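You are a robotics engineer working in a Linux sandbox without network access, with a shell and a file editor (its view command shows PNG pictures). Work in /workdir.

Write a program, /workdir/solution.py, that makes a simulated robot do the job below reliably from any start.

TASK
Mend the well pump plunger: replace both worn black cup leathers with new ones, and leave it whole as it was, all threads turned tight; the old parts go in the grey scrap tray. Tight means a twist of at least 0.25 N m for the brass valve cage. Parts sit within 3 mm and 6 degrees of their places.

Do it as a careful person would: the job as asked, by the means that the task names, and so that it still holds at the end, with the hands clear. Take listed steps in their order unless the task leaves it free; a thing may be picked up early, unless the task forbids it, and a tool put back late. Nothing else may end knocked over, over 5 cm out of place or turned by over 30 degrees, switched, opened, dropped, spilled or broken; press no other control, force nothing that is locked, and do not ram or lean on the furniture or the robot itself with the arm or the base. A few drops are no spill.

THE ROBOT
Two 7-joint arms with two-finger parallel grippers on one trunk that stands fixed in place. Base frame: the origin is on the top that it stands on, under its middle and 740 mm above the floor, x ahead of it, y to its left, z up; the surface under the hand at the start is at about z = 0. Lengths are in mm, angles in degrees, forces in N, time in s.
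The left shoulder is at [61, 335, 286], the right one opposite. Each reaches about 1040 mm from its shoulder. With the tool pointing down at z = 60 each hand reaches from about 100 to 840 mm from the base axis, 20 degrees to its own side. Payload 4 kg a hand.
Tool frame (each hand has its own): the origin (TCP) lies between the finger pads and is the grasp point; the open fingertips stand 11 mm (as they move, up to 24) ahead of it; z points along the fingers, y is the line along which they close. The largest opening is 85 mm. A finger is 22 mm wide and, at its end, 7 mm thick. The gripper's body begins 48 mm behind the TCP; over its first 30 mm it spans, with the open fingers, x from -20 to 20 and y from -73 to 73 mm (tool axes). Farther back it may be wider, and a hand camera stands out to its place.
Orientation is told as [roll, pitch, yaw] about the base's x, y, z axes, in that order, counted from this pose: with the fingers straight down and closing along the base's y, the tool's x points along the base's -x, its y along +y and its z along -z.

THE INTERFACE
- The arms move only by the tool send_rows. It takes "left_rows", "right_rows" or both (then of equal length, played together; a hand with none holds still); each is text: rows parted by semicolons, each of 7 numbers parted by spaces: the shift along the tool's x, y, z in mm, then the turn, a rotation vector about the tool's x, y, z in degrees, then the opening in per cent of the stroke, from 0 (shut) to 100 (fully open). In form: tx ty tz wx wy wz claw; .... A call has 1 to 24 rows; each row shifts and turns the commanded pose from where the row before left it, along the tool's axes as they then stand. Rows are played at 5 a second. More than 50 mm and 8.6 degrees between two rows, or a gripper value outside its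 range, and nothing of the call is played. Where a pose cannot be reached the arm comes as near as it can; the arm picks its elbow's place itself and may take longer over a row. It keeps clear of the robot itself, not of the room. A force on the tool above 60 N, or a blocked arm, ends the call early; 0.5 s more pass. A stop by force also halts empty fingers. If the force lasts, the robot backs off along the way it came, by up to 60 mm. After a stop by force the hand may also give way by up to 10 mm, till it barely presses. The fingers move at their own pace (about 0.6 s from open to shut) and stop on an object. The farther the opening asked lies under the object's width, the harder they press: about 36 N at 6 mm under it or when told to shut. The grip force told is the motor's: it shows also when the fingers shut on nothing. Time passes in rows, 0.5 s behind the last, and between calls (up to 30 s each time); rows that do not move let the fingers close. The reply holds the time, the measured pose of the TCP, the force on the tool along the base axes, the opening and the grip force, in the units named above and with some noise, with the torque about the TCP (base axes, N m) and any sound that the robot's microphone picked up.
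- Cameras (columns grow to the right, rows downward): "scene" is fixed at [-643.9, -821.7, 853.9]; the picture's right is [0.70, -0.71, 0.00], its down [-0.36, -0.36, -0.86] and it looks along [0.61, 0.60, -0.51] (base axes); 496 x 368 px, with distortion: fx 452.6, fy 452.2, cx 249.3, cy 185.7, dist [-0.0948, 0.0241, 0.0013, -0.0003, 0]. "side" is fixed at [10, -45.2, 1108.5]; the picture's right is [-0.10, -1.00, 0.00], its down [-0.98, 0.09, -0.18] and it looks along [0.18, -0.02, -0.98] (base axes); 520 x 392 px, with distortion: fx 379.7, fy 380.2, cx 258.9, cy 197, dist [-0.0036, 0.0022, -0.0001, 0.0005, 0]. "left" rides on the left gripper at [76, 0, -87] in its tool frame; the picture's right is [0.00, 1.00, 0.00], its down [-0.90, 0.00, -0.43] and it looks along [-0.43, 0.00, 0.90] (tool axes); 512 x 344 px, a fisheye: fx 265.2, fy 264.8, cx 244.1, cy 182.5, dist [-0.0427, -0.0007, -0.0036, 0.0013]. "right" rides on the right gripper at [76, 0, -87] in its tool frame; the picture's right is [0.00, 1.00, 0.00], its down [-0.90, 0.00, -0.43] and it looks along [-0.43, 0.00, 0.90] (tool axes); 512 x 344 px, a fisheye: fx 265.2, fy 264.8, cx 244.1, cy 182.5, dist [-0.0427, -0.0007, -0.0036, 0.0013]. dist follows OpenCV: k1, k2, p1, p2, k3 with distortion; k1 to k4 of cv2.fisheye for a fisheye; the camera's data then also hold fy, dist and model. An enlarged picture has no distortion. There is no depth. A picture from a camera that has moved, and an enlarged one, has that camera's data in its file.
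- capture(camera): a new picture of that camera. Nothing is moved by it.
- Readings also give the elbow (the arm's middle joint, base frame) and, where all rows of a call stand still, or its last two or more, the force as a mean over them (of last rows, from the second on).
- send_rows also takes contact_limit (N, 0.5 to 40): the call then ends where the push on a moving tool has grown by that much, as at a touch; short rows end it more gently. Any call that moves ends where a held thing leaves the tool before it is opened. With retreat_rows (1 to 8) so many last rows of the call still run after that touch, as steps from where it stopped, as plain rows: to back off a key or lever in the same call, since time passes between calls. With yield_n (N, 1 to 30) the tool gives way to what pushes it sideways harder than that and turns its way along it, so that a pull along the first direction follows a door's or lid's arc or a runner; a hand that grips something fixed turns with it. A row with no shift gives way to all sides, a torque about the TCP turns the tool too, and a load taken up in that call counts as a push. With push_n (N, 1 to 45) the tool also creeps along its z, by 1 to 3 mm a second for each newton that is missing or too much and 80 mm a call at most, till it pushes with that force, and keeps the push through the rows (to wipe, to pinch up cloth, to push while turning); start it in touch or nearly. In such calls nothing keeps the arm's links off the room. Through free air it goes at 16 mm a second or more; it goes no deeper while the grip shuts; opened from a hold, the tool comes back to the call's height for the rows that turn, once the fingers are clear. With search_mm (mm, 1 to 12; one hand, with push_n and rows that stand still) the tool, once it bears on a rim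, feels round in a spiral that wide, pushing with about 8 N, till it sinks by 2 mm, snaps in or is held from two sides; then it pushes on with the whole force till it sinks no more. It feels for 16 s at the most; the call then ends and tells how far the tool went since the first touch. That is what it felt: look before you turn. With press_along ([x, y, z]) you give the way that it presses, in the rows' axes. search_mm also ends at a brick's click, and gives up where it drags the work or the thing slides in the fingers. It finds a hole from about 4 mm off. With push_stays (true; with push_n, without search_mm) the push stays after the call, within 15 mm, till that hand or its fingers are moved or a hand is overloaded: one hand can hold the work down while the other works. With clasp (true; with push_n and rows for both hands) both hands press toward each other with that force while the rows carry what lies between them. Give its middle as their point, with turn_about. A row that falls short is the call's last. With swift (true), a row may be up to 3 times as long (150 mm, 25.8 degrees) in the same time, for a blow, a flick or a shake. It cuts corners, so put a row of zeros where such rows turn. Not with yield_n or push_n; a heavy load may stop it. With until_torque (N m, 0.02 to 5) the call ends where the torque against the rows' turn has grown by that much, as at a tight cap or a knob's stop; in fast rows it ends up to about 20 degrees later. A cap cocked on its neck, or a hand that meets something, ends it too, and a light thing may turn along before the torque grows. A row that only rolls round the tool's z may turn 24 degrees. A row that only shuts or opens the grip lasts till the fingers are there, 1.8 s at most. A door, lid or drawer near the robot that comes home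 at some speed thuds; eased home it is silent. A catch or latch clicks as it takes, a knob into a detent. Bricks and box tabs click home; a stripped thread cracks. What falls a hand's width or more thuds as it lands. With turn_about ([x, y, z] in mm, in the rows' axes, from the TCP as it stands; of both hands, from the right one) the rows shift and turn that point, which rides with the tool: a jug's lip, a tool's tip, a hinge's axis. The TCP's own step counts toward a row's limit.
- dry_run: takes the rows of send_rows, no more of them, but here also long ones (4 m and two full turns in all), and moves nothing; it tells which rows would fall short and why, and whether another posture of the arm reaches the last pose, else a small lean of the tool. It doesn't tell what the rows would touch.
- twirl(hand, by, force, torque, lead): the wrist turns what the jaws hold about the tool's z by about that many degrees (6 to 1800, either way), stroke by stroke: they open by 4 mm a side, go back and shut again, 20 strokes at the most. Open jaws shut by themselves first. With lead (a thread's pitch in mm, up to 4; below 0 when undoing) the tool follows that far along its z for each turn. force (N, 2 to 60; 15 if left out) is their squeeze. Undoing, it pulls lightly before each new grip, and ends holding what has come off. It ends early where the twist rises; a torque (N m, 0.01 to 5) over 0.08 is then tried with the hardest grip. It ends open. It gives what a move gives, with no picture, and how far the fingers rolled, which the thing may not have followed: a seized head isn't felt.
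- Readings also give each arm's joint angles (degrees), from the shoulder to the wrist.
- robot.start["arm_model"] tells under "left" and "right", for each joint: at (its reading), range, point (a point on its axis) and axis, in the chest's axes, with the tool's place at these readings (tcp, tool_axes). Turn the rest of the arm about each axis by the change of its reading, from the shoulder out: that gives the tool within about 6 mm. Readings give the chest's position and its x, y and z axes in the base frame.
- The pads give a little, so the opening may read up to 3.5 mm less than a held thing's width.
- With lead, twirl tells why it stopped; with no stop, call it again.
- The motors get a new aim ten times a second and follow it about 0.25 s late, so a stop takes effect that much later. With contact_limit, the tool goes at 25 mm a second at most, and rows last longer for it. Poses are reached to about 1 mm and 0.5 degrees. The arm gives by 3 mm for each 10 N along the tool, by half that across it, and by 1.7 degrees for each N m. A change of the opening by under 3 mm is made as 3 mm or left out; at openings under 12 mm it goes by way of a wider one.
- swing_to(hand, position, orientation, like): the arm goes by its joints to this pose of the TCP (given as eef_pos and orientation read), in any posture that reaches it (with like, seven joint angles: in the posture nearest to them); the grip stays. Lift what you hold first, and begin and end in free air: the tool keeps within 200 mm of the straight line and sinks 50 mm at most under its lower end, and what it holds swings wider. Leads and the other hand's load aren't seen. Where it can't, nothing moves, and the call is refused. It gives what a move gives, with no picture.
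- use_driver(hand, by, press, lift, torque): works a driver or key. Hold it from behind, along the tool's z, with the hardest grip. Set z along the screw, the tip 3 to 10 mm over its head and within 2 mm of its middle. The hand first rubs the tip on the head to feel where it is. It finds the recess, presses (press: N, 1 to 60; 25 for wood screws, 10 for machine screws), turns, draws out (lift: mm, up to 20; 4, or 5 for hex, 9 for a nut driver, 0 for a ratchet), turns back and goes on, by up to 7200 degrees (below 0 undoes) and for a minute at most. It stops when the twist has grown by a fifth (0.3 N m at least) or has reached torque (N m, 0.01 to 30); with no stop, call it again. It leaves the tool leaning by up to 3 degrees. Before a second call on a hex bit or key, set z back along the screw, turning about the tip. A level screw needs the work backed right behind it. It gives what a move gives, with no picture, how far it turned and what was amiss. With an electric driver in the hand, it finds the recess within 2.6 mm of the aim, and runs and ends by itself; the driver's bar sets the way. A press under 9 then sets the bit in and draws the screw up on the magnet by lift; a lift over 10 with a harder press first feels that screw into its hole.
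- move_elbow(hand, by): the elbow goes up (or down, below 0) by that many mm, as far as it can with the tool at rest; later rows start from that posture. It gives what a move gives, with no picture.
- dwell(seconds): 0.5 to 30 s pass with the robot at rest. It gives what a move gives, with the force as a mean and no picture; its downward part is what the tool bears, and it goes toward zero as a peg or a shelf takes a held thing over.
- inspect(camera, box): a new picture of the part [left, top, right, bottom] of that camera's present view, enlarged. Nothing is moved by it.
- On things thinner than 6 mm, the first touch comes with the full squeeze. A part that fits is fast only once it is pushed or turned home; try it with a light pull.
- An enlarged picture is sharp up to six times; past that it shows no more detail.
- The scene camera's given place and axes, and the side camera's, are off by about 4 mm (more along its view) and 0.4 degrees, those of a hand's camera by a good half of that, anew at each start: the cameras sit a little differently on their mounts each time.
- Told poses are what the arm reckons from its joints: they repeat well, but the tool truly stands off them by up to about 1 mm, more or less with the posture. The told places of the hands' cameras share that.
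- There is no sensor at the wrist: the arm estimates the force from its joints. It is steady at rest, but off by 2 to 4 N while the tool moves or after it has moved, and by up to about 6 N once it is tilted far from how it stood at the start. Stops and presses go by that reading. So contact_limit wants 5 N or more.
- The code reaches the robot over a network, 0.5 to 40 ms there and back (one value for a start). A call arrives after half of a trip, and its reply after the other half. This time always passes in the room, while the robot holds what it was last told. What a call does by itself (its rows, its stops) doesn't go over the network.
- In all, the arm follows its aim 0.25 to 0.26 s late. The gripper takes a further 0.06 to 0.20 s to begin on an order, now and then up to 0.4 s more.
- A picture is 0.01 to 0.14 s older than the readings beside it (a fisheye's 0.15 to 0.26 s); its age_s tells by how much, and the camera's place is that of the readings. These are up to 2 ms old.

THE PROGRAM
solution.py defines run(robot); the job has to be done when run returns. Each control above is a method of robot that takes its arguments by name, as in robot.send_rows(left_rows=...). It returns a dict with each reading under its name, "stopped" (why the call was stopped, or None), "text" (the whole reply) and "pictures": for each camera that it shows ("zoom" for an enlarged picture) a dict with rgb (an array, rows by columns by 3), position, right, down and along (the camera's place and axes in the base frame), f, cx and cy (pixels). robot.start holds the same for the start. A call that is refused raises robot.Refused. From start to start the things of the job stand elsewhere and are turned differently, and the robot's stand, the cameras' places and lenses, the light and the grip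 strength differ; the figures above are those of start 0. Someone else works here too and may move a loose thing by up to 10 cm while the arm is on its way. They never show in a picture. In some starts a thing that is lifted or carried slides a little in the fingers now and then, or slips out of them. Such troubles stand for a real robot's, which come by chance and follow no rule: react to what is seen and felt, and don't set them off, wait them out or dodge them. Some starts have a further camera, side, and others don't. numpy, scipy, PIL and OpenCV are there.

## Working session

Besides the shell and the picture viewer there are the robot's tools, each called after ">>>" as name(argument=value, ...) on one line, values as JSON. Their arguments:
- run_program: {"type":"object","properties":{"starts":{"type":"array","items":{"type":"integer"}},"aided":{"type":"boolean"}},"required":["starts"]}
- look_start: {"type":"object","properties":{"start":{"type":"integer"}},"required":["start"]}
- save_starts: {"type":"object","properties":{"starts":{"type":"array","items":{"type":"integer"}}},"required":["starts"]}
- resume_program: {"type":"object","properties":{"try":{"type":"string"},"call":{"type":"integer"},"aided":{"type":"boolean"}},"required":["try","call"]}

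Start 0 reads:
t: 0.0
left_eef_pos: [359.2, 111.8, 357.2]
left_orientation: [0.0, 0.0, 0.1]
left_wrist_force: [0.0, 0.0, 0.0]
left_moment: [0.0, 0.0, 0.0]
left_opening: 85.1
left_grasp_force: 0.0
left_joint angles: [15.0, 9.4, -25.0, 87.9, 4.0, 83.6, 139.7]
left_elbow: [125.0, 319.0, 701.1]
right_eef_pos: [456.2, -295.5, 344.4]
right_orientation: [0.0, 0.0, 0.0]
right_wrist_force: [0.0, 0.0, 0.0]
right_moment: [0.0, 0.0, 0.0]
right_opening: 85.1
right_grasp_force: 0.1
right_joint angles: [-43.2, 28.2, -76.7, 84.7, 27.4, 88.4, 147.4]
right_elbow: [193.9, -470.1, 659.2]
chest position: [-0.1, 0.1, 285.7]
chest axes: [[1.0, 0.0004, 0.0], [-0.0004, 1.0, 0.0], [0.0, 0.0, 1.0]]
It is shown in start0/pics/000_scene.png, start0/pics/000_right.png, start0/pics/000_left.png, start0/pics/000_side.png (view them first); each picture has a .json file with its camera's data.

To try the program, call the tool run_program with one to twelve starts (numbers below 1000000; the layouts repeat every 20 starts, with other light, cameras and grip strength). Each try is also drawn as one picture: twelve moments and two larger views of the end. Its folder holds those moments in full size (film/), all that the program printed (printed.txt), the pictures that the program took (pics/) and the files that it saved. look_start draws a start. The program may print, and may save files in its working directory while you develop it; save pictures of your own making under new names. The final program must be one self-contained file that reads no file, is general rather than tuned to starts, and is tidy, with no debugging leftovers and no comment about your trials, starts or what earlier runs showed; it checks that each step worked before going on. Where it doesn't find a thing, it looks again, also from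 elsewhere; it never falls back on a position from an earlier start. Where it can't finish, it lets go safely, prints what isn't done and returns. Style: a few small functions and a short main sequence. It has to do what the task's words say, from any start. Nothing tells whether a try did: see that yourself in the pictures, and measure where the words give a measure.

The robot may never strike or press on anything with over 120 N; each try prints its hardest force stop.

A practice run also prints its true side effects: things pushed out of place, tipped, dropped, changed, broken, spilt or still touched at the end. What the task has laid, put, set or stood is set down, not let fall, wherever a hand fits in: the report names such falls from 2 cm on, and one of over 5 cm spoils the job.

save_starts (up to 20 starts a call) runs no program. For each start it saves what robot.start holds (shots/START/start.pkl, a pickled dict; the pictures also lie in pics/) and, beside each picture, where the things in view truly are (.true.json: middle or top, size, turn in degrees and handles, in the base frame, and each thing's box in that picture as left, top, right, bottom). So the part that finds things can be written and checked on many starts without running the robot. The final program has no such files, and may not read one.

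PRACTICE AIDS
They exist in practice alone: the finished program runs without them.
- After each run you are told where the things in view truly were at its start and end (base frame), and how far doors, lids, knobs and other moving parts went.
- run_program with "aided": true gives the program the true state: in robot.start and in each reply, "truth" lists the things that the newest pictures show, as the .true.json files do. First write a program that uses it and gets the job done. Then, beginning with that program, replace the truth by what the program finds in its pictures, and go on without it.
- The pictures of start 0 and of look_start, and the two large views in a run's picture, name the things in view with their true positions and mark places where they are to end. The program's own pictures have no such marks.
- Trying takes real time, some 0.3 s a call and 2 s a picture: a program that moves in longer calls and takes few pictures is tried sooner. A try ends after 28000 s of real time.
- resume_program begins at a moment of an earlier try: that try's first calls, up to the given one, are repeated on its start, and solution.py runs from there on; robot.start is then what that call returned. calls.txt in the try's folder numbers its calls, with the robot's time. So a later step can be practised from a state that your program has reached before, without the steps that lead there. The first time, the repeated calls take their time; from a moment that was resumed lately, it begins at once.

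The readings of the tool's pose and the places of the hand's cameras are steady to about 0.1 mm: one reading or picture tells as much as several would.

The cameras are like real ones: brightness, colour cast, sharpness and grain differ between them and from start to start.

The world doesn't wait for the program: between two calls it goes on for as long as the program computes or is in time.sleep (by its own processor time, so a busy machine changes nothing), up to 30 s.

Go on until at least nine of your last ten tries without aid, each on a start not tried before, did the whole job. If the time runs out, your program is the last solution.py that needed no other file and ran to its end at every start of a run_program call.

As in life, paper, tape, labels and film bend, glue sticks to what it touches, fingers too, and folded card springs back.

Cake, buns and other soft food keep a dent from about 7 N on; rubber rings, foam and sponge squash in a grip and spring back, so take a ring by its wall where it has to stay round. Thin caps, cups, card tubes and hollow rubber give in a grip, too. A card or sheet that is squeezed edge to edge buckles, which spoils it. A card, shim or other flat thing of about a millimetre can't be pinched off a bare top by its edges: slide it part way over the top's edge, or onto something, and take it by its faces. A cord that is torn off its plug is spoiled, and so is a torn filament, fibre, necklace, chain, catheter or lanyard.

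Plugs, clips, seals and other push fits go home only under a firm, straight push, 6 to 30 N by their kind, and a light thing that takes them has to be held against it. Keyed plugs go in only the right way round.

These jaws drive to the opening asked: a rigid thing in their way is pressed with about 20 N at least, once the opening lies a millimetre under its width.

```bash
cd /workdir; ls -laR . | head -50; cat start0/pics/*.json; nproc; free -g; python3 -c "import cv2, numpy, scipy; print(cv2.__version__, numpy.__version__, scipy.__version__)"; pip list 2>/dev/null
```

```text
.:
total 16
drwxr-xr-x  4 agent agent 4096 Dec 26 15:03 .
drwxr-xr-x 22 root  root  4096 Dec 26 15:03 ..
drwxr-xr-x  2 agent agent 4096 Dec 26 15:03 pics
drwxr-xr-x  3 agent agent 4096 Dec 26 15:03 start0

./pics:
total 8
drwxr-xr-x 2 agent agent 4096 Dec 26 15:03 .
drwxr-xr-x 4 agent agent 4096 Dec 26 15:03 ..

./start0:
total 12
drwxr-xr-x 3 agent agent 4096 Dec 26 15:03 .
drwxr-xr-x 4 agent agent 4096 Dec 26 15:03 ..
drwxr-xr-x 2 agent agent 4096 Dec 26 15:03 pics

./start0/pics:
total 1100
drwxr-xr-x 2 agent agent   4096 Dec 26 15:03 .
drwxr-xr-x 3 agent agent   4096 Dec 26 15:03 ..
-rw-r--r-- 1 agent agent    267 Jan  1  1970 000_left.json
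-rw-r--r-- 1 agent agent 230260 Jan  1  1970 000_left.png
-rw-r--r-- 1 agent agent    271 Jan  1  1970 000_right.json
-rw-r--r-- 1 agent agent 286836 Jan  1  1970 000_right.png
-rw-r--r-- 1 agent agent    276 Jan  1  1970 000_scene.json
-rw-r--r-- 1 agent agent 294313 Jan  1  1970 000_scene.png
-rw-r--r-- 1 agent agent    273 Jan  1  1970 000_side.json
-rw-r--r-- 1 agent agent 278593 Jan  1  1970 000_side.png
{"position": [283.4, 112.1, 444.7], "right": [0.0, 1.0, -0.0011], "down": [0.9021, 0.0005, 0.4314], "along": [0.4314, -0.001, -0.9021], "f": 265.2, "cx": 244.1, "cy": 182.5, "fy": 264.8, "dist": [-0.0427, -0.0007, -0.0036, 0.0013], "model": "fisheye", "age_s": 0.235}{"position": [380.1, -295.7, 431.8], "right": [0.0004, 1.0, -0.0003], "down": [0.902, -0.0003, 0.4318], "along": [0.4318, -0.0004, -0.902], "f": 265.2, "cx": 244.1, "cy": 182.5, "fy": 264.8, "dist": [-0.0427, -0.0007, -0.0036, 0.0013], "model": "fisheye", "age_s": 0.231}{"position": [-643.9, -821.7, 853.9], "right": [0.7002, -0.7139, 0.0], "down": [-0.3638, -0.3569, -0.8604], "along": [0.6143, 0.6025, -0.5096], "f": 452.6, "cx": 249.3, "cy": 185.7, "fy": 452.2, "dist": [-0.0948, 0.0241, 0.0013, -0.0003, 0], "model": "radial", "age_s": 0.025}{"position": [10.0, -45.2, 1108.5], "right": [-0.0951, -0.9955, 0.0], "down": [-0.9794, 0.0936, -0.179], "along": [0.1782, -0.017, -0.9839], "f": 379.7, "cx": 258.9, "cy": 197.0, "fy": 380.2, "dist": [-0.0036, 0.0022, -0.0001, 0.0005, 0], "model": "radial", "age_s": 0.044}2
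               total        used        free      shared  buff/cache   available
Mem:               3           0           3           0           0           3
Swap:              0           0           0
4.12.0 2.3.5 1.16.1
```

View /workdir/start0/pics/000_scene.png

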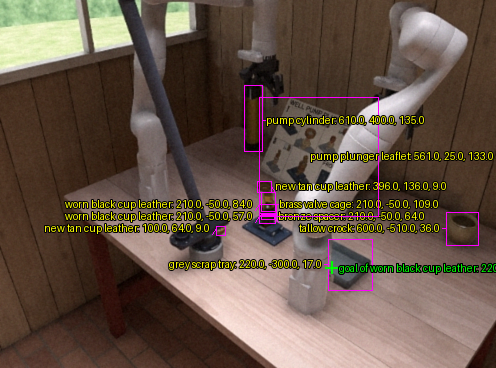

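View /workdir/start0/pics/000_right.png

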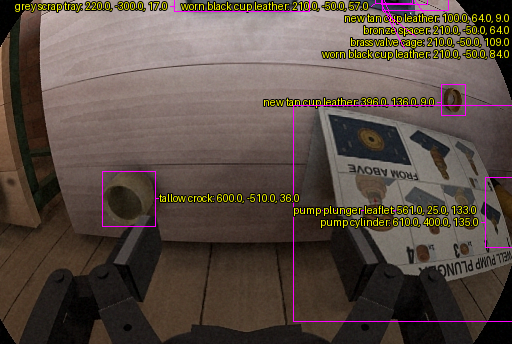

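View /workdir/start0/pics/000_left.png

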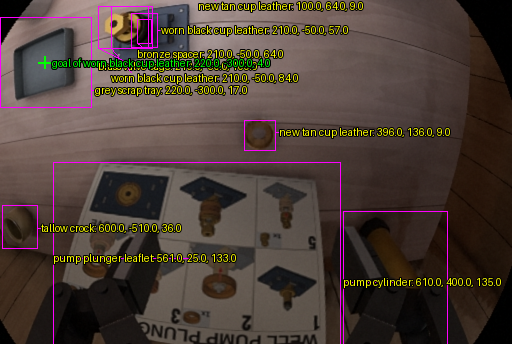

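View /workdir/start0/pics/000_side.png

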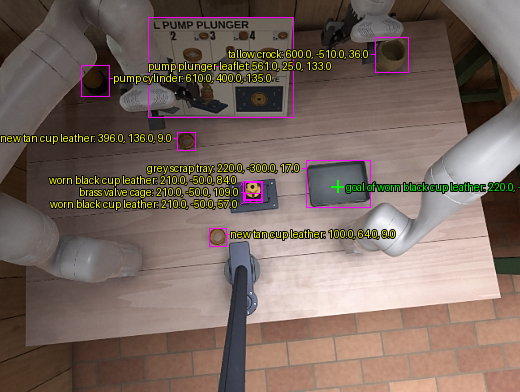

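>>> save_starts(starts=[0,1,2,3,4,5,6,7,8,9,10,11,12,13,14,15,16,17,18,19])

```text
shots/0: start.pkl, pics/000_scene.true.json, pics/000_right.true.json, pics/000_left.true.json, pics/000_side.true.json
shots/1: start.pkl, pics/000_scene.true.json, pics/000_right.true.json, pics/000_left.true.json, pics/000_side.true.json
shots/2: start.pkl, pics/000_scene.true.json, pics/000_right.true.json, pics/000_left.true.json, pics/000_side.true.json
shots/3: start.pkl, pics/000_scene.true.json, pics/000_right.true.json, pics/000_left.true.json, pics/000_side.true.json
shots/4: start.pkl, pics/000_scene.true.json, pics/000_right.true.json, pics/000_left.true.json, pics/000_side.true.json
shots/5: start.pkl, pics/000_scene.true.json, pics/000_right.true.json, pics/000_left.true.json, pics/000_side.true.json
shots/6: start.pkl, pics/000_scene.true.json, pics/000_right.true.json, pics/000_left.true.json, pics/000_side.true.json
shots/7: start.pkl, pics/000_scene.true.json, pics/000_right.true.json, pics/000_left.true.json, pics/000_side.true.json
shots/8: start.pkl, pics/000_scene.true.json, pics/000_right.true.json, pics/000_left.true.json, pics/000_side.true.json
shots/9: start.pkl, pics/000_scene.true.json, pics/000_right.true.json, pics/000_left.true.json, pics/000_side.true.json
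shots/10: start.pkl, pics/000_scene.true.json, pics/000_right.true.json, pics/000_left.true.json, pics/000_side.true.json
shots/11: start.pkl, pics/000_scene.true.json, pics/000_right.true.json, pics/000_left.true.json, pics/000_side.true.json
shots/12: start.pkl, pics/000_scene.true.json, pics/000_right.true.json, pics/000_left.true.json, pics/000_side.true.json
shots/13: start.pkl, pics/000_scene.true.json, pics/000_right.true.json, pics/000_left.true.json, pics/000_side.true.json
shots/14: start.pkl, pics/000_scene.true.json, pics/000_right.true.json, pics/000_left.true.json, pics/000_side.true.json
shots/15: start.pkl, pics/000_scene.true.json, pics/000_right.true.json, pics/000_left.true.json, pics/000_side.true.json
shots/16: start.pkl, pics/000_scene.true.json, pics/000_right.true.json, pics/000_left.true.json, pics/000_side.true.json
shots/17: start.pkl, pics/000_scene.true.json, pics/000_right.true.json, pics/000_left.true.json, pics/000_side.true.json
shots/18: start.pkl, pics/000_scene.true.json, pics/000_right.true.json, pics/000_left.true.json, pics/000_side.true.json
shots/19: start.pkl, pics/000_scene.true.json, pics/000_right.true.json, pics/000_left.true.json, pics/000_side.true.json
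```

```bash
cd /workdir; ls shots/0 shots/0/pics; cat shots/0/pics/000_side.true.json; echo; python3 -c "
import pickle
d=pickle.load(open('shots/0/start.pkl','rb'))
for k,v in d.items():
    if k=='pictures':
        for c,p in v.items(): print(c,{a:(b if a!='rgb' else b.shape) for a,b in p.items()})
    else: print(k,repr(v))
"
```

```text
shots/0:
pics
start.pkl

shots/0/pics:
000_left.json
000_left.png
000_left.true.json
000_right.json
000_right.png
000_right.true.json
000_scene.json
000_scene.png
000_scene.true.json
000_side.json
000_side.png
000_side.true.json
{"time_s": 0.0, "things": [{"name": "new tan cup leather", "centre": [100.0, 64.0, 9.0], "size": [51.0, 48.0, 17.0], "yaw": -162.0, "tilt": 0, "foot_top_z": [0.0, 17.0], "box": [209, 228, 226, 246]}, {"name": "bronze spacer", "centre": [210.0, -50.0, 64.0], "size": [41.0, 39.0, 24.0], "yaw": -90.0, "tilt": 0, "foot_top_z": [52.0, 76.0]}, {"name": "new tan cup leather", "centre": [396.0, 136.0, 9.0], "size": [51.0, 48.0, 17.0], "yaw": 112.0, "tilt": 0, "foot_top_z": [0.0, 17.0], "box": [177, 132, 195, 150]}, {"name": "brass valve cage", "centre": [210.0, -50.0, 109.0], "size": [41.0, 40.0, 58.0], "yaw": -90.0, "tilt": 0, "foot_top_z": [80.0, 138.0], "box": [245, 182, 261, 199]}, {"name": "worn black cup leather", "centre": [210.0, -50.0, 57.0], "size": [51.0, 48.0, 17.0], "yaw": -90.0, "tilt": 0, "foot_top_z": [48.0, 65.0], "box": [244, 193, 262, 202]}, {"name": "worn black cup leather", "centre": [210.0, -50.0, 84.0], "size": [51.0, 48.0, 17.0], "yaw": -90.0, "tilt": 0, "foot_top_z": [76.0, 93.0], "box": [243, 181, 262, 200]}, {"name": "well scrap", "top": [220.0, -300.0, 4.0], "size": [164.0, 114.0], "yaw": -90.0}, {"name": "pump plunger leaflet", "centre": [561.0, 25.0, 133.0], "size": [420.0, 193.0, 265.0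], "yaw": -95.0, "tilt": 0, "foot_top_z": [0.0, 265.0], "box": [148, 17, 293, 117]}, {"name": "tallow crock", "centre": [600.0, -510.0, 36.0], "size": [90.0, 86.0, 72.0], "yaw": -90.0, "tilt": 0, "foot_top_z": [0.0, 72.0], "box": [375, 37, 408, 72]}, {"name": "grey scrap tray", "centre": [220.0, -300.0, 17.0], "size": [170.0, 120.0, 34.0], "yaw": -90.0, "tilt": 0, "foot_top_z": [0.0, 34.0], "box": [306, 160, 370, 207]}, {"name": "pump cylinder", "centre": [610.0, 400.0, 135.0], "size": [70.0, 70.0, 270.0], "yaw": -90.0, "tilt": 0, "foot_top_z": [0.0, 270.0], "box": [81, 65, 109, 96]}]}
stopped None
text 't: 0.0\nleft_eef_pos: [359.2, 111.8, 357.2]\nleft_orientation: [0.0, 0.0, 0.1]\nleft_wrist_force: [0.0, 0.0, 0.0]\nleft_moment: [0.0, 0.0, 0.0]\nleft_opening: 85.1\nleft_grasp_force: 0.0\nleft_joint angles: [15.0, 9.4, -25.0, 87.9, 4.0, 83.6, 139.7]\nleft_elbow: [125.0, 319.0, 701.1]\nright_eef_pos: [456.2, -295.5, 344.4]\nright_orientation: [0.0, 0.0, 0.0]\nright_wrist_force: [0.0, 0.0, 0.0]\nright_moment: [0.0, 0.0, 0.0]\nright_opening: 85.1\nright_grasp_force: 0.1\nright_joint angles: [-43.2, 28.2, -76.7, 84.7, 27.4, 88.4, 147.4]\nright_elbow: [193.9, -470.1, 659.2]\nchest position: [-0.1, 0.1, 285.7]\nchest axes: [[1.0, 0.0004, 0.0], [-0.0004, 1.0, 0.0], [0.0, 0.0, 1.0]]'
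t 0.0
left_eef_pos [359.2, 111.8, 357.2]
left_orientation [0.0, 0.0, 0.1]
left_wrist_force [0.0, 0.0, 0.0]
left_moment [0.0, 0.0, 0.0]
left_opening 85.1
left_grasp_force 0.0
left_joint angles [15.0, 9.4, -25.0, 87.9, 4.0, 83.6, 139.7]
left_elbow [125.0, 319.0, 701.1]
right_eef_pos [456.2, -295.5, 344.4]
right_orientation [0.0, 0.0, 0.0]
right_wrist_force [0.0, 0.0, 0.0]
right_moment [0.0, 0.0, 0.0]
right_opening 85.1
right_grasp_force 0.1
right_joint angles [-43.2, 28.2, -76.7, 84.7, 27.4, 88.4, 147.4]
right_elbow [193.9, -470.1, 659.2]
chest position [-0.1, 0.1, 285.7]
chest axes [[1.0, 0.0004, 0.0], [-0.0004, 1.0, 0.0], [0.0, 0.0, 1.0]]
scene {'position': array([-643.9, -821.7,  853.9]), 'right': array([ 0.7002, -0.7139,  0.    ]), 'down': array([-0.3638, -0.3569, -0.8604]), 'along': array([ 0.6143,  0.6025, -0.5096]), 'f': 452.6, 'cx': 249.3, 'cy': 185.7, 'fy': 452.2, 'dist': array([-0.0948,  0.0241,  0.0013, -0.0003,  0.    ]), 'model': 'radial', 'age_s': 0.025, 'rgb': (368, 496, 3)}
right {'position': array([ 380.1, -295.7,  431.8]), 'right': array([ 4.e-04,  1.e+00, -3.e-04]), 'down': array([ 9.020e-01, -3.000e-04,  4.318e-01]), 'along': array([ 4.318e-01, -4.000e-04, -9.020e-01]), 'f': 265.2, 'cx': 244.1, 'cy': 182.5, 'fy': 264.8, 'dist': array([-0.0427, -0.0007, -0.0036,  0.0013]), 'model': 'fisheye', 'age_s': 0.231, 'rgb': (344, 512, 3)}
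left {'position': array([283.4, 112.1, 444.7]), 'right': array([ 0.    ,  1.    , -0.0011]), 'down': array([9.021e-01, 5.000e-04, 4.314e-01]), 'along': array([ 0.4314, -0.001 , -0.9021]), 'f': 265.2, 'cx': 244.1, 'cy': 182.5, 'fy': 264.8, 'dist': array([-0.0427, -0.0007, -0.0036,  0.0013]), 'model': 'fisheye', 'age_s': 0.235, 'rgb': (344, 512, 3)}
side {'position': array([  10. ,  -45.2, 1108.5]), 'right': array([-0.0951, -0.9955,  0.    ]), 'down': array([-0.9794,  0.0936, -0.179 ]), 'along': array([ 0.1782, -0.017 , -0.9839]), 'f': 379.7, 'cx': 258.9, 'cy': 197.0, 'fy': 380.2, 'dist': array([-0.0036,  0.0022, -0.0001,  0.0005,  0.    ]), 'model': 'radial', 'age_s': 0.044, 'rgb': (392, 520, 3)}
arm_model {'left': {'at': [15.04, 9.38, -25.03, 87.92, 3.96, 83.58, 139.74], 'range': [[-175.0, 175.0], [-126.0, 126.0], [-175.0, 175.0], [2.0, 145.0], [-175.0, 175.0], [-117.0, 117.0], [-175.0, 175.0]], 'point': [[60.0, 330.0, -128.3], [61.4, 335.2, 0.0], [96.2, 332.5, 207.6], [125.2, 318.7, 415.6], [279.3, 180.0, 392.8], [359.5, 111.9, 381.0], [359.4, 111.7, 213.5]], 'axis': [[0.0, 0.0, -1.0], [0.2595, 0.9657, 0.0], [0.1573, -0.0423, 0.9866], [0.6383, 0.7667, -0.0689], [0.7588, -0.6417, -0.1116], [0.6457, 0.7636, -0.0003], [-0.0001, -0.0003, -1.0]], 'slides': [False, False, False, False, False, False, False], 'tcp': [359.4, 111.7, 71.5], 'tool_axes': [[-1.0, -0.0006, 0.0001], [-0.0006, 1.0, -0.0003], [-0.0001, -0.0003, -1.0]]}, 'right': {'at': [-43.19, 28.24, -76.69, 84.68, 27.43, 88.43, 147.44], 'range': [[-175.0, 175.0], [-126.0, 126.0], [-175.0, 175.0], [2.0, 145.0], [-175.0, 175.0], [-117.0, 117.0], [-175.0, 175.0]], 'point': [[60.0, -330.0, -128.3], [56.3, -333.9, 0.0], [124.5, -406.7, 185.4], [194.1, -470.0, 373.7], [366.7, -353.0, 371.0], [455.9, -295.9, 368.2], [455.9,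 -295.7, 200.7]], 'axis': [[0.0, 0.0, 1.0], [0.6844, 0.7291, 0.0], [-0.345, 0.3238, -0.881], [-0.4675, 0.7547, 0.4604], [-0.8424, -0.5381, 0.0267], [-0.5383, 0.8427, 0.0], [-0.0005, -0.0003, 1.0]], 'slides': [False, False, False, False, False, False, False], 'tcp': [455.9, -295.6, 58.7], 'tool_axes': [[-1.0, -0.0001, -0.0005], [-0.0001, 1.0, 0.0003], [0.0005, 0.0003, -1.0]]}}
```

```bash
cd /workdir; cat > summ.py <<'E'
import json,glob,pickle
for s in range(20):
    d=pickle.load(open(f'shots/{s}/start.pkl','rb'))
    things={}
    for f in glob.glob(f'shots/{s}/pics/*.true.json'):
        for t in json.load(open(f))['things']:
            things[(t['name'],tuple(t.get('centre',t.get('top'))))]=t
    print('---',s,list(d['pictures']),d['left_eef_pos'],d['right_eef_pos'],d['chest position'], d['pictures']['scene']['position'], d['pictures'].get('side',{}).get('position'))
    for k in sorted(things):
        t=things[k]; print('   ',k,t['size'],t['yaw'],t.get('tilt'),t.get('foot_top_z'))
E
python3 summ.py
```

```text
--- 0 ['scene', 'right', 'left', 'side'] [359.2, 111.8, 357.2] [456.2, -295.5, 344.4] [-0.1, 0.1, 285.7] [-643.9 -821.7  853.9] [  10.   -45.2 1108.5]
    ('brass valve cage', (210.0, -50.0, 109.0)) [41.0, 40.0, 58.0] -90.0 0 [80.0, 138.0]
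    ('bronze spacer', (210.0, -50.0, 64.0)) [41.0, 39.0, 24.0] -90.0 0 [52.0, 76.0]
    ('grey scrap tray', (220.0, -300.0, 17.0)) [170.0, 120.0, 34.0] -90.0 0 [0.0, 34.0]
    ('new tan cup leather', (100.0, 64.0, 9.0)) [51.0, 48.0, 17.0] -162.0 0 [0.0, 17.0]
    ('new tan cup leather', (396.0, 136.0, 9.0)) [51.0, 48.0, 17.0] 112.0 0 [0.0, 17.0]
    ('pump cylinder', (610.0, 400.0, 135.0)) [70.0, 70.0, 270.0] -90.0 0 [0.0, 270.0]
    ('pump plunger leaflet', (561.0, 25.0, 133.0)) [420.0, 193.0, 265.0] -95.0 0 [0.0, 265.0]
    ('tallow crock', (600.0, -510.0, 36.0)) [90.0, 86.0, 72.0] -90.0 0 [0.0, 72.0]
    ('well scrap', (220.0, -300.0, 4.0)) [164.0, 114.0] -90.0 None None
    ('worn black cup leather', (210.0, -50.0, 57.0)) [51.0, 48.0, 17.0] -90.0 0 [48.0, 65.0]
    ('worn black cup leather', (210.0, -50.0, 84.0)) [51.0, 48.0, 17.0] -90.0 0 [76.0, 93.0]
--- 1 ['scene', 'right', 'left', 'side'] [297.5, 230.9, 417.5] [374.3, -39.0, 349.7] [0.0, -0.1, 285.8] [100.6 756.2 696.3] [ -34.2    6.6 1065.2]
    ('brass valve cage', (210.0, 50.0, 109.0)) [41.0, 40.0, 58.0] -90.0 0 [80.0, 138.0]
    ('bronze spacer', (210.0, 50.0, 64.0)) [41.0, 39.0, 24.0] -90.0 0 [52.0, 76.0]
    ('grey scrap tray', (220.0, -200.0, 17.0)) [170.0, 120.0, 34.0] -90.0 0 [0.0, 34.0]
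    ('new tan cup leather', (303.0, 208.0, 9.0)) [51.0, 48.0, 17.0] 93.0 0 [0.0, 17.0]
    ('new tan cup leather', (382.0, 303.0, 9.0)) [51.0, 48.0, 17.0] -177.0 0 [0.0, 17.0]
    ('pump plunger leaflet', (554.0, 176.0, 133.0)) [420.0, 193.0, 265.0] -93.0 0 [0.0, 265.0]
    ('well scrap', (220.0, -200.0, 4.0)) [164.0, 114.0] -90.0 None None
    ('worn black cup leather', (210.0, 50.0, 57.0)) [51.0, 48.0, 17.0] -90.0 0 [48.0, 65.0]
    ('worn black cup leather', (210.0, 50.0, 84.0)) [51.0, 48.0, 17.0] -90.0 0 [76.0, 93.0]
--- 2 ['scene', 'right', 'left', 'side'] [394.0, 235.8, 349.2] [439.3, -135.2, 327.1] [-0.1, 0.1, 285.7] [-618.  -481.8 1064.8] [-129.3   46.9 1078.5]
    ('brass valve cage', (260.0, 50.0, 109.0)) [41.0, 40.0, 58.0] -90.0 0 [80.0, 138.0]
    ('bronze spacer', (260.0, 50.0, 64.0)) [41.0, 39.0, 24.0] -90.0 0 [52.0, 76.0]
    ('grey scrap tray', (270.0, -200.0, 17.0)) [170.0, 120.0, 34.0] -90.0 0 [0.0, 34.0]
    ('new tan cup leather', (110.0, 65.0, 9.0)) [51.0, 48.0, 17.0] 27.0 0 [0.0, 17.0]
    ('new tan cup leather', (272.0, 188.0, 9.0)) [51.0, 48.0, 17.0] 3.0 0 [0.0, 17.0]
    ('pump cylinder', (660.0, 500.0, 135.0)) [70.0, 70.0, 270.0] -90.0 0 [0.0, 270.0]
    ('pump plunger leaflet', (543.0, 147.0, 133.0)) [420.0, 193.0, 265.0] -105.0 0 [0.0, 265.0]
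    ('well scrap', (270.0, -200.0, 4.0)) [164.0, 114.0] -90.0 None None
    ('worn black cup leather', (260.0, 50.0, 57.0)) [51.0, 48.0, 17.0] -90.0 0 [48.0, 65.0]
    ('worn black cup leather', (260.0, 50.0, 84.0)) [51.0, 48.0, 17.0] -90.0 0 [76.0, 93.0]
--- 3 ['scene', 'right', 'left', 'side'] [409.2, 209.4, 331.2] [364.0, -93.6, 396.6] [0.0, -0.0, 285.8] [190.2 742.4 635.3] [-545.8 -877.9  683.3]
    ('brass valve cage', (210.0, 0.0, 109.0)) [41.0, 40.0, 58.0] -90.0 0 [80.0, 138.0]
    ('bronze spacer', (210.0, 0.0, 64.0)) [41.0, 39.0, 24.0] -90.0 0 [52.0, 76.0]
    ('grey scrap tray', (220.0, -250.0, 17.0)) [170.0, 120.0, 34.0] -90.0 0 [0.0, 34.0]
    ('new tan cup leather', (142.0, 103.0, 9.0)) [51.0, 48.0, 17.0] -23.0 0 [0.0, 17.0]
    ('new tan cup leather', (190.0, 284.0, 9.0)) [51.0, 48.0, 17.0] 123.0 0 [0.0, 17.0]
    ('pump cylinder', (610.0, 450.0, 135.0)) [70.0, 70.0, 270.0] -90.0 0 [0.0, 270.0]
    ('pump plunger leaflet', (497.0, 118.0, 133.0)) [420.0, 193.0, 265.0] -90.0 0 [0.0, 265.0]
    ('well scrap', (220.0, -250.0, 4.0)) [164.0, 114.0] -90.0 None None
    ('worn black cup leather', (210.0, 0.0, 57.0)) [51.0, 48.0, 17.0] -90.0 0 [48.0, 65.0]
    ('worn black cup leather', (210.0, 0.0, 84.0)) [51.0, 48.0, 17.0] -90.0 0 [76.0, 93.0]
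--- 4 ['scene', 'right', 'left', 'side'] [344.3, 304.3, 393.3] [371.7, -58.9, 342.7] [-0.1, 0.0, 285.8] [-242.4  512.6  838.5] [  27.8 -113.1 1082.1]
    ('brass valve cage', (210.0, 0.0, 109.0)) [41.0, 40.0, 58.0] -90.0 0 [80.0, 138.0]
    ('bronze spacer', (210.0, 0.0, 64.0)) [41.0, 39.0, 24.0] -90.0 0 [52.0, 76.0]
    ('grey scrap tray', (220.0, -250.0, 17.0)) [170.0, 120.0, 34.0] -90.0 0 [0.0, 34.0]
    ('new tan cup leather', (162.0, 219.0, 9.0)) [51.0, 48.0, 17.0] 127.0 0 [0.0, 17.0]
    ('new tan cup leather', (284.0, 335.0, 9.0)) [51.0, 48.0, 17.0] 140.0 0 [0.0, 17.0]
    ('pump cylinder', (610.0, 450.0, 135.0)) [70.0, 70.0, 270.0] -90.0 0 [0.0, 270.0]
    ('pump plunger leaflet', (472.0, -95.0, 133.0)) [420.0, 193.0, 265.0] -91.0 0 [0.0, 265.0]
    ('well scrap', (220.0, -250.0, 4.0)) [164.0, 114.0] -90.0 None None
    ('worn black cup leather', (210.0, 0.0, 57.0)) [51.0, 48.0, 17.0] -90.0 0 [48.0, 65.0]
    ('worn black cup leather', (210.0, 0.0, 84.0)) [51.0, 48.0, 17.0] -90.0 0 [76.0, 93.0]
--- 5 ['scene', 'right', 'left', 'side'] [367.3, 82.0, 365.4] [382.9, -254.8, 333.1] [-0.0, -0.1, 285.7] [-403.   592.2 1038.4] [-128.4 -191.6 1018.8]
    ('brass valve cage', (310.0, -50.0, 109.0)) [41.0, 40.0, 58.0] -90.0 0 [80.0, 138.0]
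    ('bronze spacer', (310.0, -50.0, 64.0)) [41.0, 39.0, 24.0] -90.0 0 [52.0, 76.0]
    ('grey scrap tray', (320.0, -300.0, 17.0)) [170.0, 120.0, 34.0] -90.0 0 [0.0, 34.0]
    ('new tan cup leather', (140.0, 178.0, 9.0)) [51.0, 48.0, 17.0] 27.0 0 [0.0, 17.0]
    ('new tan cup leather', (279.0, 109.0, 9.0)) [51.0, 48.0, 17.0] 3.0 0 [0.0, 17.0]
    ('pump plunger leaflet', (571.0, -161.0, 133.0)) [420.0, 193.0, 265.0] -83.0 0 [0.0, 265.0]
    ('well scrap', (320.0, -300.0, 4.0)) [164.0, 114.0] -90.0 None None
    ('worn black cup leather', (310.0, -50.0, 57.0)) [51.0, 48.0, 17.0] -90.0 0 [48.0, 65.0]
    ('worn black cup leather', (310.0, -50.0, 84.0)) [51.0, 48.0, 17.0] -90.0 0 [76.0, 93.0]
--- 6 ['scene', 'right', 'left', 'side'] [541.6, 44.7, 345.6] [370.4, -273.4, 392.7] [0.0, -0.0, 285.9] [-398.6  623.6  931. ] [ -16.4 -217.2 1030.8]
    ('brass valve cage', (210.0, -50.0, 109.0)) [41.0, 40.0, 58.0] -90.0 0 [80.0, 138.0]
    ('bronze spacer', (210.0, -50.0, 64.0)) [41.0, 39.0, 24.0] -90.0 0 [52.0, 76.0]
    ('grey scrap tray', (220.0, -300.0, 17.0)) [170.0, 120.0, 34.0] -90.0 0 [0.0, 34.0]
    ('new tan cup leather', (118.0, 66.0, 9.0)) [51.0, 48.0, 17.0] -47.0 0 [0.0, 17.0]
    ('new tan cup leather', (236.0, 105.0, 9.0)) [51.0, 48.0, 17.0] 5.0 0 [0.0, 17.0]
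    ('pump cylinder', (610.0, 400.0, 135.0)) [70.0, 70.0, 270.0] -90.0 0 [0.0, 270.0]
    ('pump plunger leaflet', (526.0, -34.0, 133.0)) [420.0, 193.0, 265.0] -90.0 0 [0.0, 265.0]
    ('well scrap', (220.0, -300.0, 4.0)) [164.0, 114.0] -90.0 None None
    ('worn black cup leather', (210.0, -50.0, 57.0)) [51.0, 48.0, 17.0] -90.0 0 [48.0, 65.0]
    ('worn black cup leather', (210.0, -50.0, 84.0)) [51.0, 48.0, 17.0] -90.0 0 [76.0, 93.0]
--- 7 ['scene', 'right', 'left', 'side'] [377.4, 262.8, 346.4] [374.3, -37.9, 293.1] [0.0, -0.1, 285.8] [-126.   460.6  888.2] [ 310.3   74.5 1062.7]
    ('brass valve cage', (210.0, 50.0, 109.0)) [41.0, 40.0, 58.0] -90.0 0 [80.0, 138.0]
    ('bronze spacer', (210.0, 50.0, 64.0)) [41.0, 39.0, 24.0] -90.0 0 [52.0, 76.0]
    ('grey scrap tray', (220.0, -200.0, 17.0)) [170.0, 120.0, 34.0] -90.0 0 [0.0, 34.0]
    ('new tan cup leather', (67.0, 218.0, 9.0)) [51.0, 48.0, 17.0] 104.0 0 [0.0, 17.0]
    ('new tan cup leather', (299.0, 141.0, 9.0)) [51.0, 48.0, 17.0] 88.0 0 [0.0, 17.0]
    ('pump cylinder', (610.0, 500.0, 135.0)) [70.0, 70.0, 270.0] -90.0 0 [0.0, 270.0]
    ('pump plunger leaflet', (570.0, -48.0, 133.0)) [420.0, 193.0, 265.0] -94.0 0 [0.0, 265.0]
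    ('well scrap', (220.0, -200.0, 4.0)) [164.0, 114.0] -90.0 None None
    ('worn black cup leather', (210.0, 50.0, 57.0)) [51.0, 48.0, 17.0] -90.0 0 [48.0, 65.0]
    ('worn black cup leather', (210.0, 50.0, 84.0)) [51.0, 48.0, 17.0] -90.0 0 [76.0, 93.0]
--- 8 ['scene', 'right', 'left', 'side'] [384.0, 251.6, 332.4] [367.1, -81.8, 333.7] [0.1, -0.1, 285.8] [294.  681.6 733.8] [-105.2   13.  1353. ]
    ('brass valve cage', (260.0, 50.0, 109.0)) [41.0, 40.0, 58.0] -90.0 0 [80.0, 138.0]
    ('bronze spacer', (260.0, 50.0, 64.0)) [41.0, 39.0, 24.0] -90.0 0 [52.0, 76.0]
    ('grey scrap tray', (270.0, -200.0, 17.0)) [170.0, 120.0, 34.0] -90.0 0 [0.0, 34.0]
    ('new tan cup leather', (278.0, 303.0, 9.0)) [51.0, 48.0, 17.0] -69.0 0 [0.0, 17.0]
    ('new tan cup leather', (439.0, 181.0, 9.0)) [51.0, 48.0, 17.0] 87.0 0 [0.0, 17.0]
    ('pump cylinder', (660.0, 500.0, 135.0)) [70.0, 70.0, 270.0] -90.0 0 [0.0, 270.0]
    ('pump plunger leaflet', (544.0, -82.0, 133.0)) [420.0, 193.0, 265.0] -89.0 0 [0.0, 265.0]
    ('well scrap', (270.0, -200.0, 4.0)) [164.0, 114.0] -90.0 None None
    ('worn black cup leather', (260.0, 50.0, 57.0)) [51.0, 48.0, 17.0] -90.0 0 [48.0, 65.0]
    ('worn black cup leather', (260.0, 50.0, 84.0)) [51.0, 48.0, 17.0] -90.0 0 [76.0, 93.0]
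--- 9 ['scene', 'right', 'left', 'side'] [424.5, 339.0, 384.0] [374.8, -34.6, 404.7] [0.1, -0.1, 285.8] [ 384.8 -590.5  800.1] [ -74.2 -209.8 1029.6]
    ('brass valve cage', (210.0, 50.0, 109.0)) [41.0, 40.0, 58.0] -90.0 0 [80.0, 138.0]
    ('bronze spacer', (210.0, 50.0, 64.0)) [41.0, 39.0, 24.0] -90.0 0 [52.0, 76.0]
    ('new tan cup leather', (101.0, 115.0, 9.0)) [51.0, 48.0, 17.0] 85.0 0 [0.0, 17.0]
    ('new tan cup leather', (181.0, 324.0, 9.0)) [51.0, 48.0, 17.0] 49.0 0 [0.0, 17.0]
    ('pump cylinder', (610.0, 500.0, 135.0)) [70.0, 70.0, 270.0] -90.0 0 [0.0, 270.0]
    ('pump plunger leaflet', (577.0, 167.0, 133.0)) [420.0, 193.0, 265.0] -85.0 0 [0.0, 265.0]
    ('well scrap', (220.0, -200.0, 4.0)) [164.0, 114.0] -90.0 None None
    ('worn black cup leather', (210.0, 50.0, 57.0)) [51.0, 48.0, 17.0] -90.0 0 [48.0, 65.0]
    ('worn black cup leather', (210.0, 50.0, 84.0)) [51.0, 48.0, 17.0] -90.0 0 [76.0, 93.0]
--- 10 ['scene', 'right', 'left', 'side'] [457.2, 45.0, 404.6] [466.4, -409.2, 363.1] [0.1, 0.0, 285.8] [ 292.9 -786.5  774.7] [ -63.2  -49.2 1047.2]
    ('brass valve cage', (210.0, -50.0, 109.0)) [41.0, 40.0, 58.0] -90.0 0 [80.0, 138.0]
    ('bronze spacer', (210.0, -50.0, 64.0)) [41.0, 39.0, 24.0] -90.0 0 [52.0, 76.0]
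    ('grey scrap tray', (220.0, -300.0, 17.0)) [170.0, 120.0, 34.0] -90.0 0 [0.0, 34.0]
    ('new tan cup leather', (122.0, -14.0, 9.0)) [51.0, 48.0, 17.0] -125.0 0 [0.0, 17.0]
    ('new tan cup leather', (174.0, 129.0, 9.0)) [51.0, 48.0, 17.0] 166.0 0 [0.0, 17.0]
    ('pump plunger leaflet', (540.0, 54.0, 133.0)) [420.0, 193.0, 265.0] -70.0 0 [0.0, 265.0]
    ('tallow crock', (600.0, -510.0, 36.0)) [90.0, 86.0, 72.0] -90.0 0 [0.0, 72.0]
    ('well scrap', (220.0, -300.0, 4.0)) [164.0, 114.0] -90.0 None None
    ('worn black cup leather', (210.0, -50.0, 57.0)) [51.0, 48.0, 17.0] -90.0 0 [48.0, 65.0]
    ('worn black cup leather', (210.0, -50.0, 84.0)) [51.0, 48.0, 17.0] -90.0 0 [76.0, 93.0]
--- 11 ['scene', 'right', 'left', 'side'] [409.9, 357.4, 401.9] [376.2, -10.2, 313.2] [0.1, 0.1, 285.8] [ 200.8 -847.2  950. ] [ -3.1 194.2 992.5]
    ('brass valve cage', (310.0, 100.0, 109.0)) [41.0, 40.0, 58.0] -90.0 0 [80.0, 138.0]
    ('bronze spacer', (310.0, 100.0, 64.0)) [41.0, 39.0, 24.0] -90.0 0 [52.0, 76.0]
    ('grey scrap tray', (320.0, -150.0, 17.0)) [170.0, 120.0, 34.0] -90.0 0 [0.0, 34.0]
    ('new tan cup leather', (282.0, 240.0, 9.0)) [51.0, 48.0, 17.0] 104.0 0 [0.0, 17.0]
    ('new tan cup leather', (391.0, 365.0, 9.0)) [51.0, 48.0, 17.0] -123.0 0 [0.0, 17.0]
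    ('pump cylinder', (710.0, 550.0, 135.0)) [70.0, 70.0, 270.0] -90.0 0 [0.0, 270.0]
    ('pump plunger leaflet', (624.0, 183.0, 133.0)) [420.0, 193.0, 265.0] -77.0 0 [0.0, 265.0]
    ('well scrap', (320.0, -150.0, 4.0)) [164.0, 114.0] -90.0 None None
    ('worn black cup leather', (310.0, 100.0, 57.0)) [51.0, 48.0, 17.0] -90.0 0 [48.0, 65.0]
    ('worn black cup leather', (310.0, 100.0, 84.0)) [51.0, 48.0, 17.0] -90.0 0 [76.0, 93.0]
--- 12 ['scene', 'right', 'left', 'side'] [321.0, 196.1, 402.6] [364.9, -91.6, 386.4] [-0.1, 0.1, 285.9] [ 45.3 767.7 679.9] [ -30.6  -35.5 1051.6]
    ('brass valve cage', (310.0, 0.0, 109.0)) [41.0, 40.0, 58.0] -90.0 0 [80.0, 138.0]
    ('bronze spacer', (310.0, 0.0, 64.0)) [41.0, 39.0, 24.0] -90.0 0 [52.0, 76.0]
    ('grey scrap tray', (320.0, -250.0, 17.0)) [170.0, 120.0, 34.0] -90.0 0 [0.0, 34.0]
    ('new tan cup leather', (213.0, -25.0, 9.0)) [51.0, 48.0, 17.0] 31.0 0 [0.0, 17.0]
    ('new tan cup leather', (371.0, 379.0, 9.0)) [51.0, 48.0, 17.0] 47.0 0 [0.0, 17.0]
    ('pump plunger leaflet', (666.0, -93.0, 133.0)) [420.0, 193.0, 265.0] -98.0 0 [0.0, 265.0]
    ('well scrap', (320.0, -250.0, 4.0)) [164.0, 114.0] -90.0 None None
    ('worn black cup leather', (310.0, 0.0, 57.0)) [51.0, 48.0, 17.0] -90.0 0 [48.0, 65.0]
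    ('worn black cup leather', (310.0, 0.0, 84.0)) [51.0, 48.0, 17.0] -90.0 0 [76.0, 93.0]
--- 13 ['scene', 'right', 'left', 'side'] [461.1, 287.9, 349.2] [445.7, -113.2, 314.8] [-0.0, -0.0, 285.8] [ 359.5 -749.3  685.1] [-189.5 -123.6 1384.1]
    ('brass valve cage', (260.0, 0.0, 109.0)) [41.0, 40.0, 58.0] -90.0 0 [80.0, 138.0]
    ('bronze spacer', (260.0, 0.0, 64.0)) [41.0, 39.0, 24.0] -90.0 0 [52.0, 76.0]
    ('grey scrap tray', (270.0, -250.0, 17.0)) [170.0, 120.0, 34.0] -90.0 0 [0.0, 34.0]
    ('new tan cup leather', (169.0, 246.0, 9.0)) [51.0, 48.0, 17.0] 72.0 0 [0.0, 17.0]
    ('new tan cup leather', (310.0, 138.0, 9.0)) [51.0, 48.0, 17.0] -146.0 0 [0.0, 17.0]
    ('pump cylinder', (660.0, 450.0, 135.0)) [70.0, 70.0, 270.0] -90.0 0 [0.0, 270.0]
    ('pump plunger leaflet', (515.0, -117.0, 133.0)) [420.0, 193.0, 265.0] -85.0 0 [0.0, 265.0]
    ('well scrap', (270.0, -250.0, 4.0)) [164.0, 114.0] -90.0 None None
    ('worn black cup leather', (260.0, 0.0, 57.0)) [51.0, 48.0, 17.0] -90.0 0 [48.0, 65.0]
    ('worn black cup leather', (260.0, 0.0, 84.0)) [51.0, 48.0, 17.0] -90.0 0 [76.0, 93.0]
--- 14 ['scene', 'right', 'left', 'side'] [405.0, 478.8, 388.0] [375.8, -16.0, 341.4] [-0.0, -0.2, 285.8] [-412.4 -668.2 1073.8] [-152.5   -8.6 1091.2]
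    ('brass valve cage', (160.0, 50.0, 109.0)) [41.0, 40.0, 58.0] -90.0 0 [80.0, 138.0]
    ('bronze spacer', (160.0, 50.0, 64.0)) [41.0, 39.0, 24.0] -90.0 0 [52.0, 76.0]
    ('grey scrap tray', (170.0, -200.0, 17.0)) [170.0, 120.0, 34.0] -90.0 0 [0.0, 34.0]
    ('new tan cup leather', (198.0, 181.0, 9.0)) [51.0, 48.0, 17.0] -91.0 0 [0.0, 17.0]
    ('new tan cup leather', (249.0, 300.0, 9.0)) [51.0, 48.0, 17.0] -97.0 0 [0.0, 17.0]
    ('pump cylinder', (560.0, 500.0, 135.0)) [70.0, 70.0, 270.0] -90.0 0 [0.0, 270.0]
    ('pump plunger leaflet', (483.0, 122.0, 133.0)) [420.0, 193.0, 265.0] -97.0 0 [0.0, 265.0]
    ('well scrap', (170.0, -200.0, 4.0)) [164.0, 114.0] -90.0 None None
    ('worn black cup leather', (160.0, 50.0, 57.0)) [51.0, 48.0, 17.0] -90.0 0 [48.0, 65.0]
    ('worn black cup leather', (160.0, 50.0, 84.0)) [51.0, 48.0, 17.0] -90.0 0 [76.0, 93.0]
--- 15 ['scene', 'right', 'left', 'side'] [474.2, 524.8, 349.3] [456.7, -55.3, 376.9] [0.2, 0.0, 285.8] [-116.4 -460.8  997.8] [-307.5  133.8 1500.3]
    ('brass valve cage', (160.0, 50.0, 109.0)) [41.0, 40.0, 58.0] -90.0 0 [80.0, 138.0]
    ('bronze spacer', (160.0, 50.0, 64.0)) [41.0, 39.0, 24.0] -90.0 0 [52.0, 76.0]
    ('new tan cup leather', (8.0, 109.0, 9.0)) [51.0, 48.0, 17.0] 62.0 0 [0.0, 17.0]
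    ('new tan cup leather', (183.0, 257.0, 9.0)) [51.0, 48.0, 17.0] -108.0 0 [0.0, 17.0]
    ('pump cylinder', (560.0, 500.0, 135.0)) [70.0, 70.0, 270.0] -90.0 0 [0.0, 270.0]
    ('pump plunger leaflet', (480.0, 82.0, 133.0)) [420.0, 193.0, 265.0] -75.0 0 [0.0, 265.0]
    ('well scrap', (170.0, -200.0, 4.0)) [164.0, 114.0] -90.0 None None
    ('worn black cup leather', (160.0, 50.0, 57.0)) [51.0, 48.0, 17.0] -90.0 0 [48.0, 65.0]
    ('worn black cup leather', (160.0, 50.0, 84.0)) [51.0, 48.0, 17.0] -90.0 0 [76.0, 93.0]
--- 16 ['scene', 'right', 'left', 'side'] [368.2, 74.7, 368.0] [342.5, -307.1, 353.6] [0.1, 0.1, 285.8] [-174.   411.4  683.3] [ -44.9 -227.2  993. ]
    ('brass valve cage', (310.0, -100.0, 109.0)) [41.0, 40.0, 58.0] -90.0 0 [80.0, 138.0]
    ('bronze spacer', (310.0, -100.0, 64.0)) [41.0, 39.0, 24.0] -90.0 0 [52.0, 76.0]
    ('grey scrap tray', (320.0, -350.0, 17.0)) [170.0, 120.0, 34.0] -90.0 0 [0.0, 34.0]
    ('new tan cup leather', (276.0, 34.0, 9.0)) [51.0, 48.0, 17.0] -126.0 0 [0.0, 17.0]
    ('new tan cup leather', (312.0, 127.0, 9.0)) [51.0, 48.0, 17.0] -40.0 0 [0.0, 17.0]
    ('pump plunger leaflet', (571.0, -14.0, 133.0)) [420.0, 193.0, 265.0] -86.0 0 [0.0, 265.0]
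    ('well scrap', (320.0, -350.0, 4.0)) [164.0, 114.0] -90.0 None None
    ('worn black cup leather', (310.0, -100.0, 57.0)) [51.0, 48.0, 17.0] -90.0 0 [48.0, 65.0]
    ('worn black cup leather', (310.0, -100.0, 84.0)) [51.0, 48.0, 17.0] -90.0 0 [76.0, 93.0]
--- 17 ['scene', 'right', 'left', 'side'] [367.1, 275.4, 382.8] [368.2, -76.8, 335.1] [0.1, -0.1, 285.8] [173.4 705.7 753.9] [ 187.4   -5.  1066.3]
    ('brass valve cage', (310.0, 50.0, 109.0)) [41.0, 40.0, 58.0] -90.0 0 [80.0, 138.0]
    ('bronze spacer', (310.0, 50.0, 64.0)) [41.0, 39.0, 24.0] -90.0 0 [52.0, 76.0]
    ('grey scrap tray', (320.0, -200.0, 17.0)) [170.0, 120.0, 34.0] -90.0 0 [0.0, 34.0]
    ('new tan cup leather', (263.0, 223.0, 9.0)) [51.0, 48.0, 17.0] -56.0 0 [0.0, 17.0]
    ('new tan cup leather', (419.0, 353.0, 9.0)) [51.0, 48.0, 17.0] -180.0 0 [0.0, 17.0]
    ('pump plunger leaflet', (628.0, 96.0, 133.0)) [420.0, 193.0, 265.0] -96.0 0 [0.0, 265.0]
    ('well scrap', (320.0, -200.0, 4.0)) [164.0, 114.0] -90.0 None None
    ('worn black cup leather', (310.0, 50.0, 57.0)) [51.0, 48.0, 17.0] -90.0 0 [48.0, 65.0]
    ('worn black cup leather', (310.0, 50.0, 84.0)) [51.0, 48.0, 17.0] -90.0 0 [76.0, 93.0]
--- 18 ['scene', 'right', 'left', 'side'] [404.0, 420.3, 341.9] [459.0, 18.5, 367.0] [0.1, 0.1, 285.8] [-428.2 -815.5  838.3] [  13.1  -39.6 1083.5]
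    ('brass valve cage', (160.0, 50.0, 109.0)) [41.0, 40.0, 58.0] -90.0 0 [80.0, 138.0]
    ('bronze spacer', (160.0, 50.0, 64.0)) [41.0, 39.0, 24.0] -90.0 0 [52.0, 76.0]
    ('new tan cup leather', (135.0, 160.0, 9.0)) [51.0, 48.0, 17.0] -172.0 0 [0.0, 17.0]
    ('new tan cup leather', (180.0, 275.0, 9.0)) [51.0, 48.0, 17.0] -43.0 0 [0.0, 17.0]
    ('pump cylinder', (560.0, 500.0, 135.0)) [70.0, 70.0, 270.0] -90.0 0 [0.0, 270.0]
    ('pump plunger leaflet', (530.0, 7.0, 133.0)) [420.0, 193.0, 265.0] -81.0 0 [0.0, 265.0]
    ('well scrap', (170.0, -200.0, 4.0)) [164.0, 114.0] -90.0 None None
    ('worn black cup leather', (160.0, 50.0, 57.0)) [51.0, 48.0, 17.0] -90.0 0 [48.0, 65.0]
    ('worn black cup leather', (160.0, 50.0, 84.0)) [51.0, 48.0, 17.0] -90.0 0 [76.0, 93.0]
--- 19 ['scene', 'right', 'left', 'side'] [341.2, 158.5, 418.5] [412.9, -203.9, 347.9] [-0.1, -0.0, 285.9] [-188.   290.2  815.7] [ 167.9 -158.2 1027.4]
    ('brass valve cage', (310.0, 0.0, 109.0)) [41.0, 40.0, 58.0] -90.0 0 [80.0, 138.0]
    ('bronze spacer', (310.0, 0.0, 64.0)) [41.0, 39.0, 24.0] -90.0 0 [52.0, 76.0]
    ('grey scrap tray', (320.0, -250.0, 17.0)) [170.0, 120.0, 34.0] -90.0 0 [0.0, 34.0]
    ('new tan cup leather', (201.0, -34.0, 9.0)) [51.0, 48.0, 17.0] 7.0 0 [0.0, 17.0]
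    ('new tan cup leather', (222.0, 210.0, 9.0)) [51.0, 48.0, 17.0] -10.0 0 [0.0, 17.0]
    ('pump plunger leaflet', (633.0, 68.0, 133.0)) [420.0, 193.0, 265.0] -75.0 0 [0.0, 265.0]
    ('well scrap', (320.0, -250.0, 4.0)) [164.0, 114.0] -90.0 None None
    ('worn black cup leather', (310.0, 0.0, 57.0)) [51.0, 48.0, 17.0] -90.0 0 [48.0, 65.0]
    ('worn black cup leather', (310.0, 0.0, 84.0)) [51.0, 48.0, 17.0] -90.0 0 [76.0, 93.0]
```

```bash
cd /workdir; cat > solution.py <<'E'
import numpy as np
def run(robot):
    r=robot.inspect(camera='side',box=[140,10,300,125]); print(r['text']); print({k:v for k,v in r['pictures']['zoom'].items() if k!='rgb'}, r['pictures']['zoom']['rgb'].shape)
    r=robot.inspect(camera='scene',box=[235,180,305,250])
    r=robot.inspect(camera='scene',box=[250,85,390,220])
    r=robot.inspect(camera='side',box=[220,165,290,225])
    r=robot.inspect(camera='left',box=[50,150,340,344])
    r=robot.inspect(camera='left',box=[90,0,200,70])
    r=robot.inspect(camera='left',box=[220,105,300,165])
    r=robot.inspect(camera='right',box=[300,90,512,300])
    print(r['text']); print({k:v for k,v in r['pictures']['zoom'].items() if k!='rgb'}, r['pictures']['zoom']['rgb'].shape)
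    print([a for a in dir(robot) if not a.startswith('_')])
E
python3 - <<'E'
from PIL import Image
W=[]
for c in ['scene','side']:
    ims=[Image.open(f'/workdir/shots/{s}/pics/000_{c}.png') for s in range(20)]
    print([i.size for i in ims])
    m=Image.new('RGB',(5*400,4*300))
    for i,im in enumerate(ims): m.paste(im.resize((400,300)),((i%5)*400,(i//5)*300))
    m.save(f'/workdir/pics/m_{c}.png')
E
```

```text
[(496, 368), (496, 368), (496, 368), (496, 368), (496, 368), (496, 368), (496, 368), (496, 368), (496, 368), (496, 368), (496, 368), (496, 368), (496, 368), (496, 368), (496, 368), (496, 368), (496, 368), (496, 368), (496, 368), (496, 368)]
[(520, 392), (520, 392), (520, 392), (520, 392), (520, 392), (520, 392), (520, 392), (520, 392), (520, 392), (520, 392), (520, 392), (520, 392), (520, 392), (520, 392), (520, 392), (520, 392), (520, 392), (520, 392), (520, 392), (520, 392)]
```

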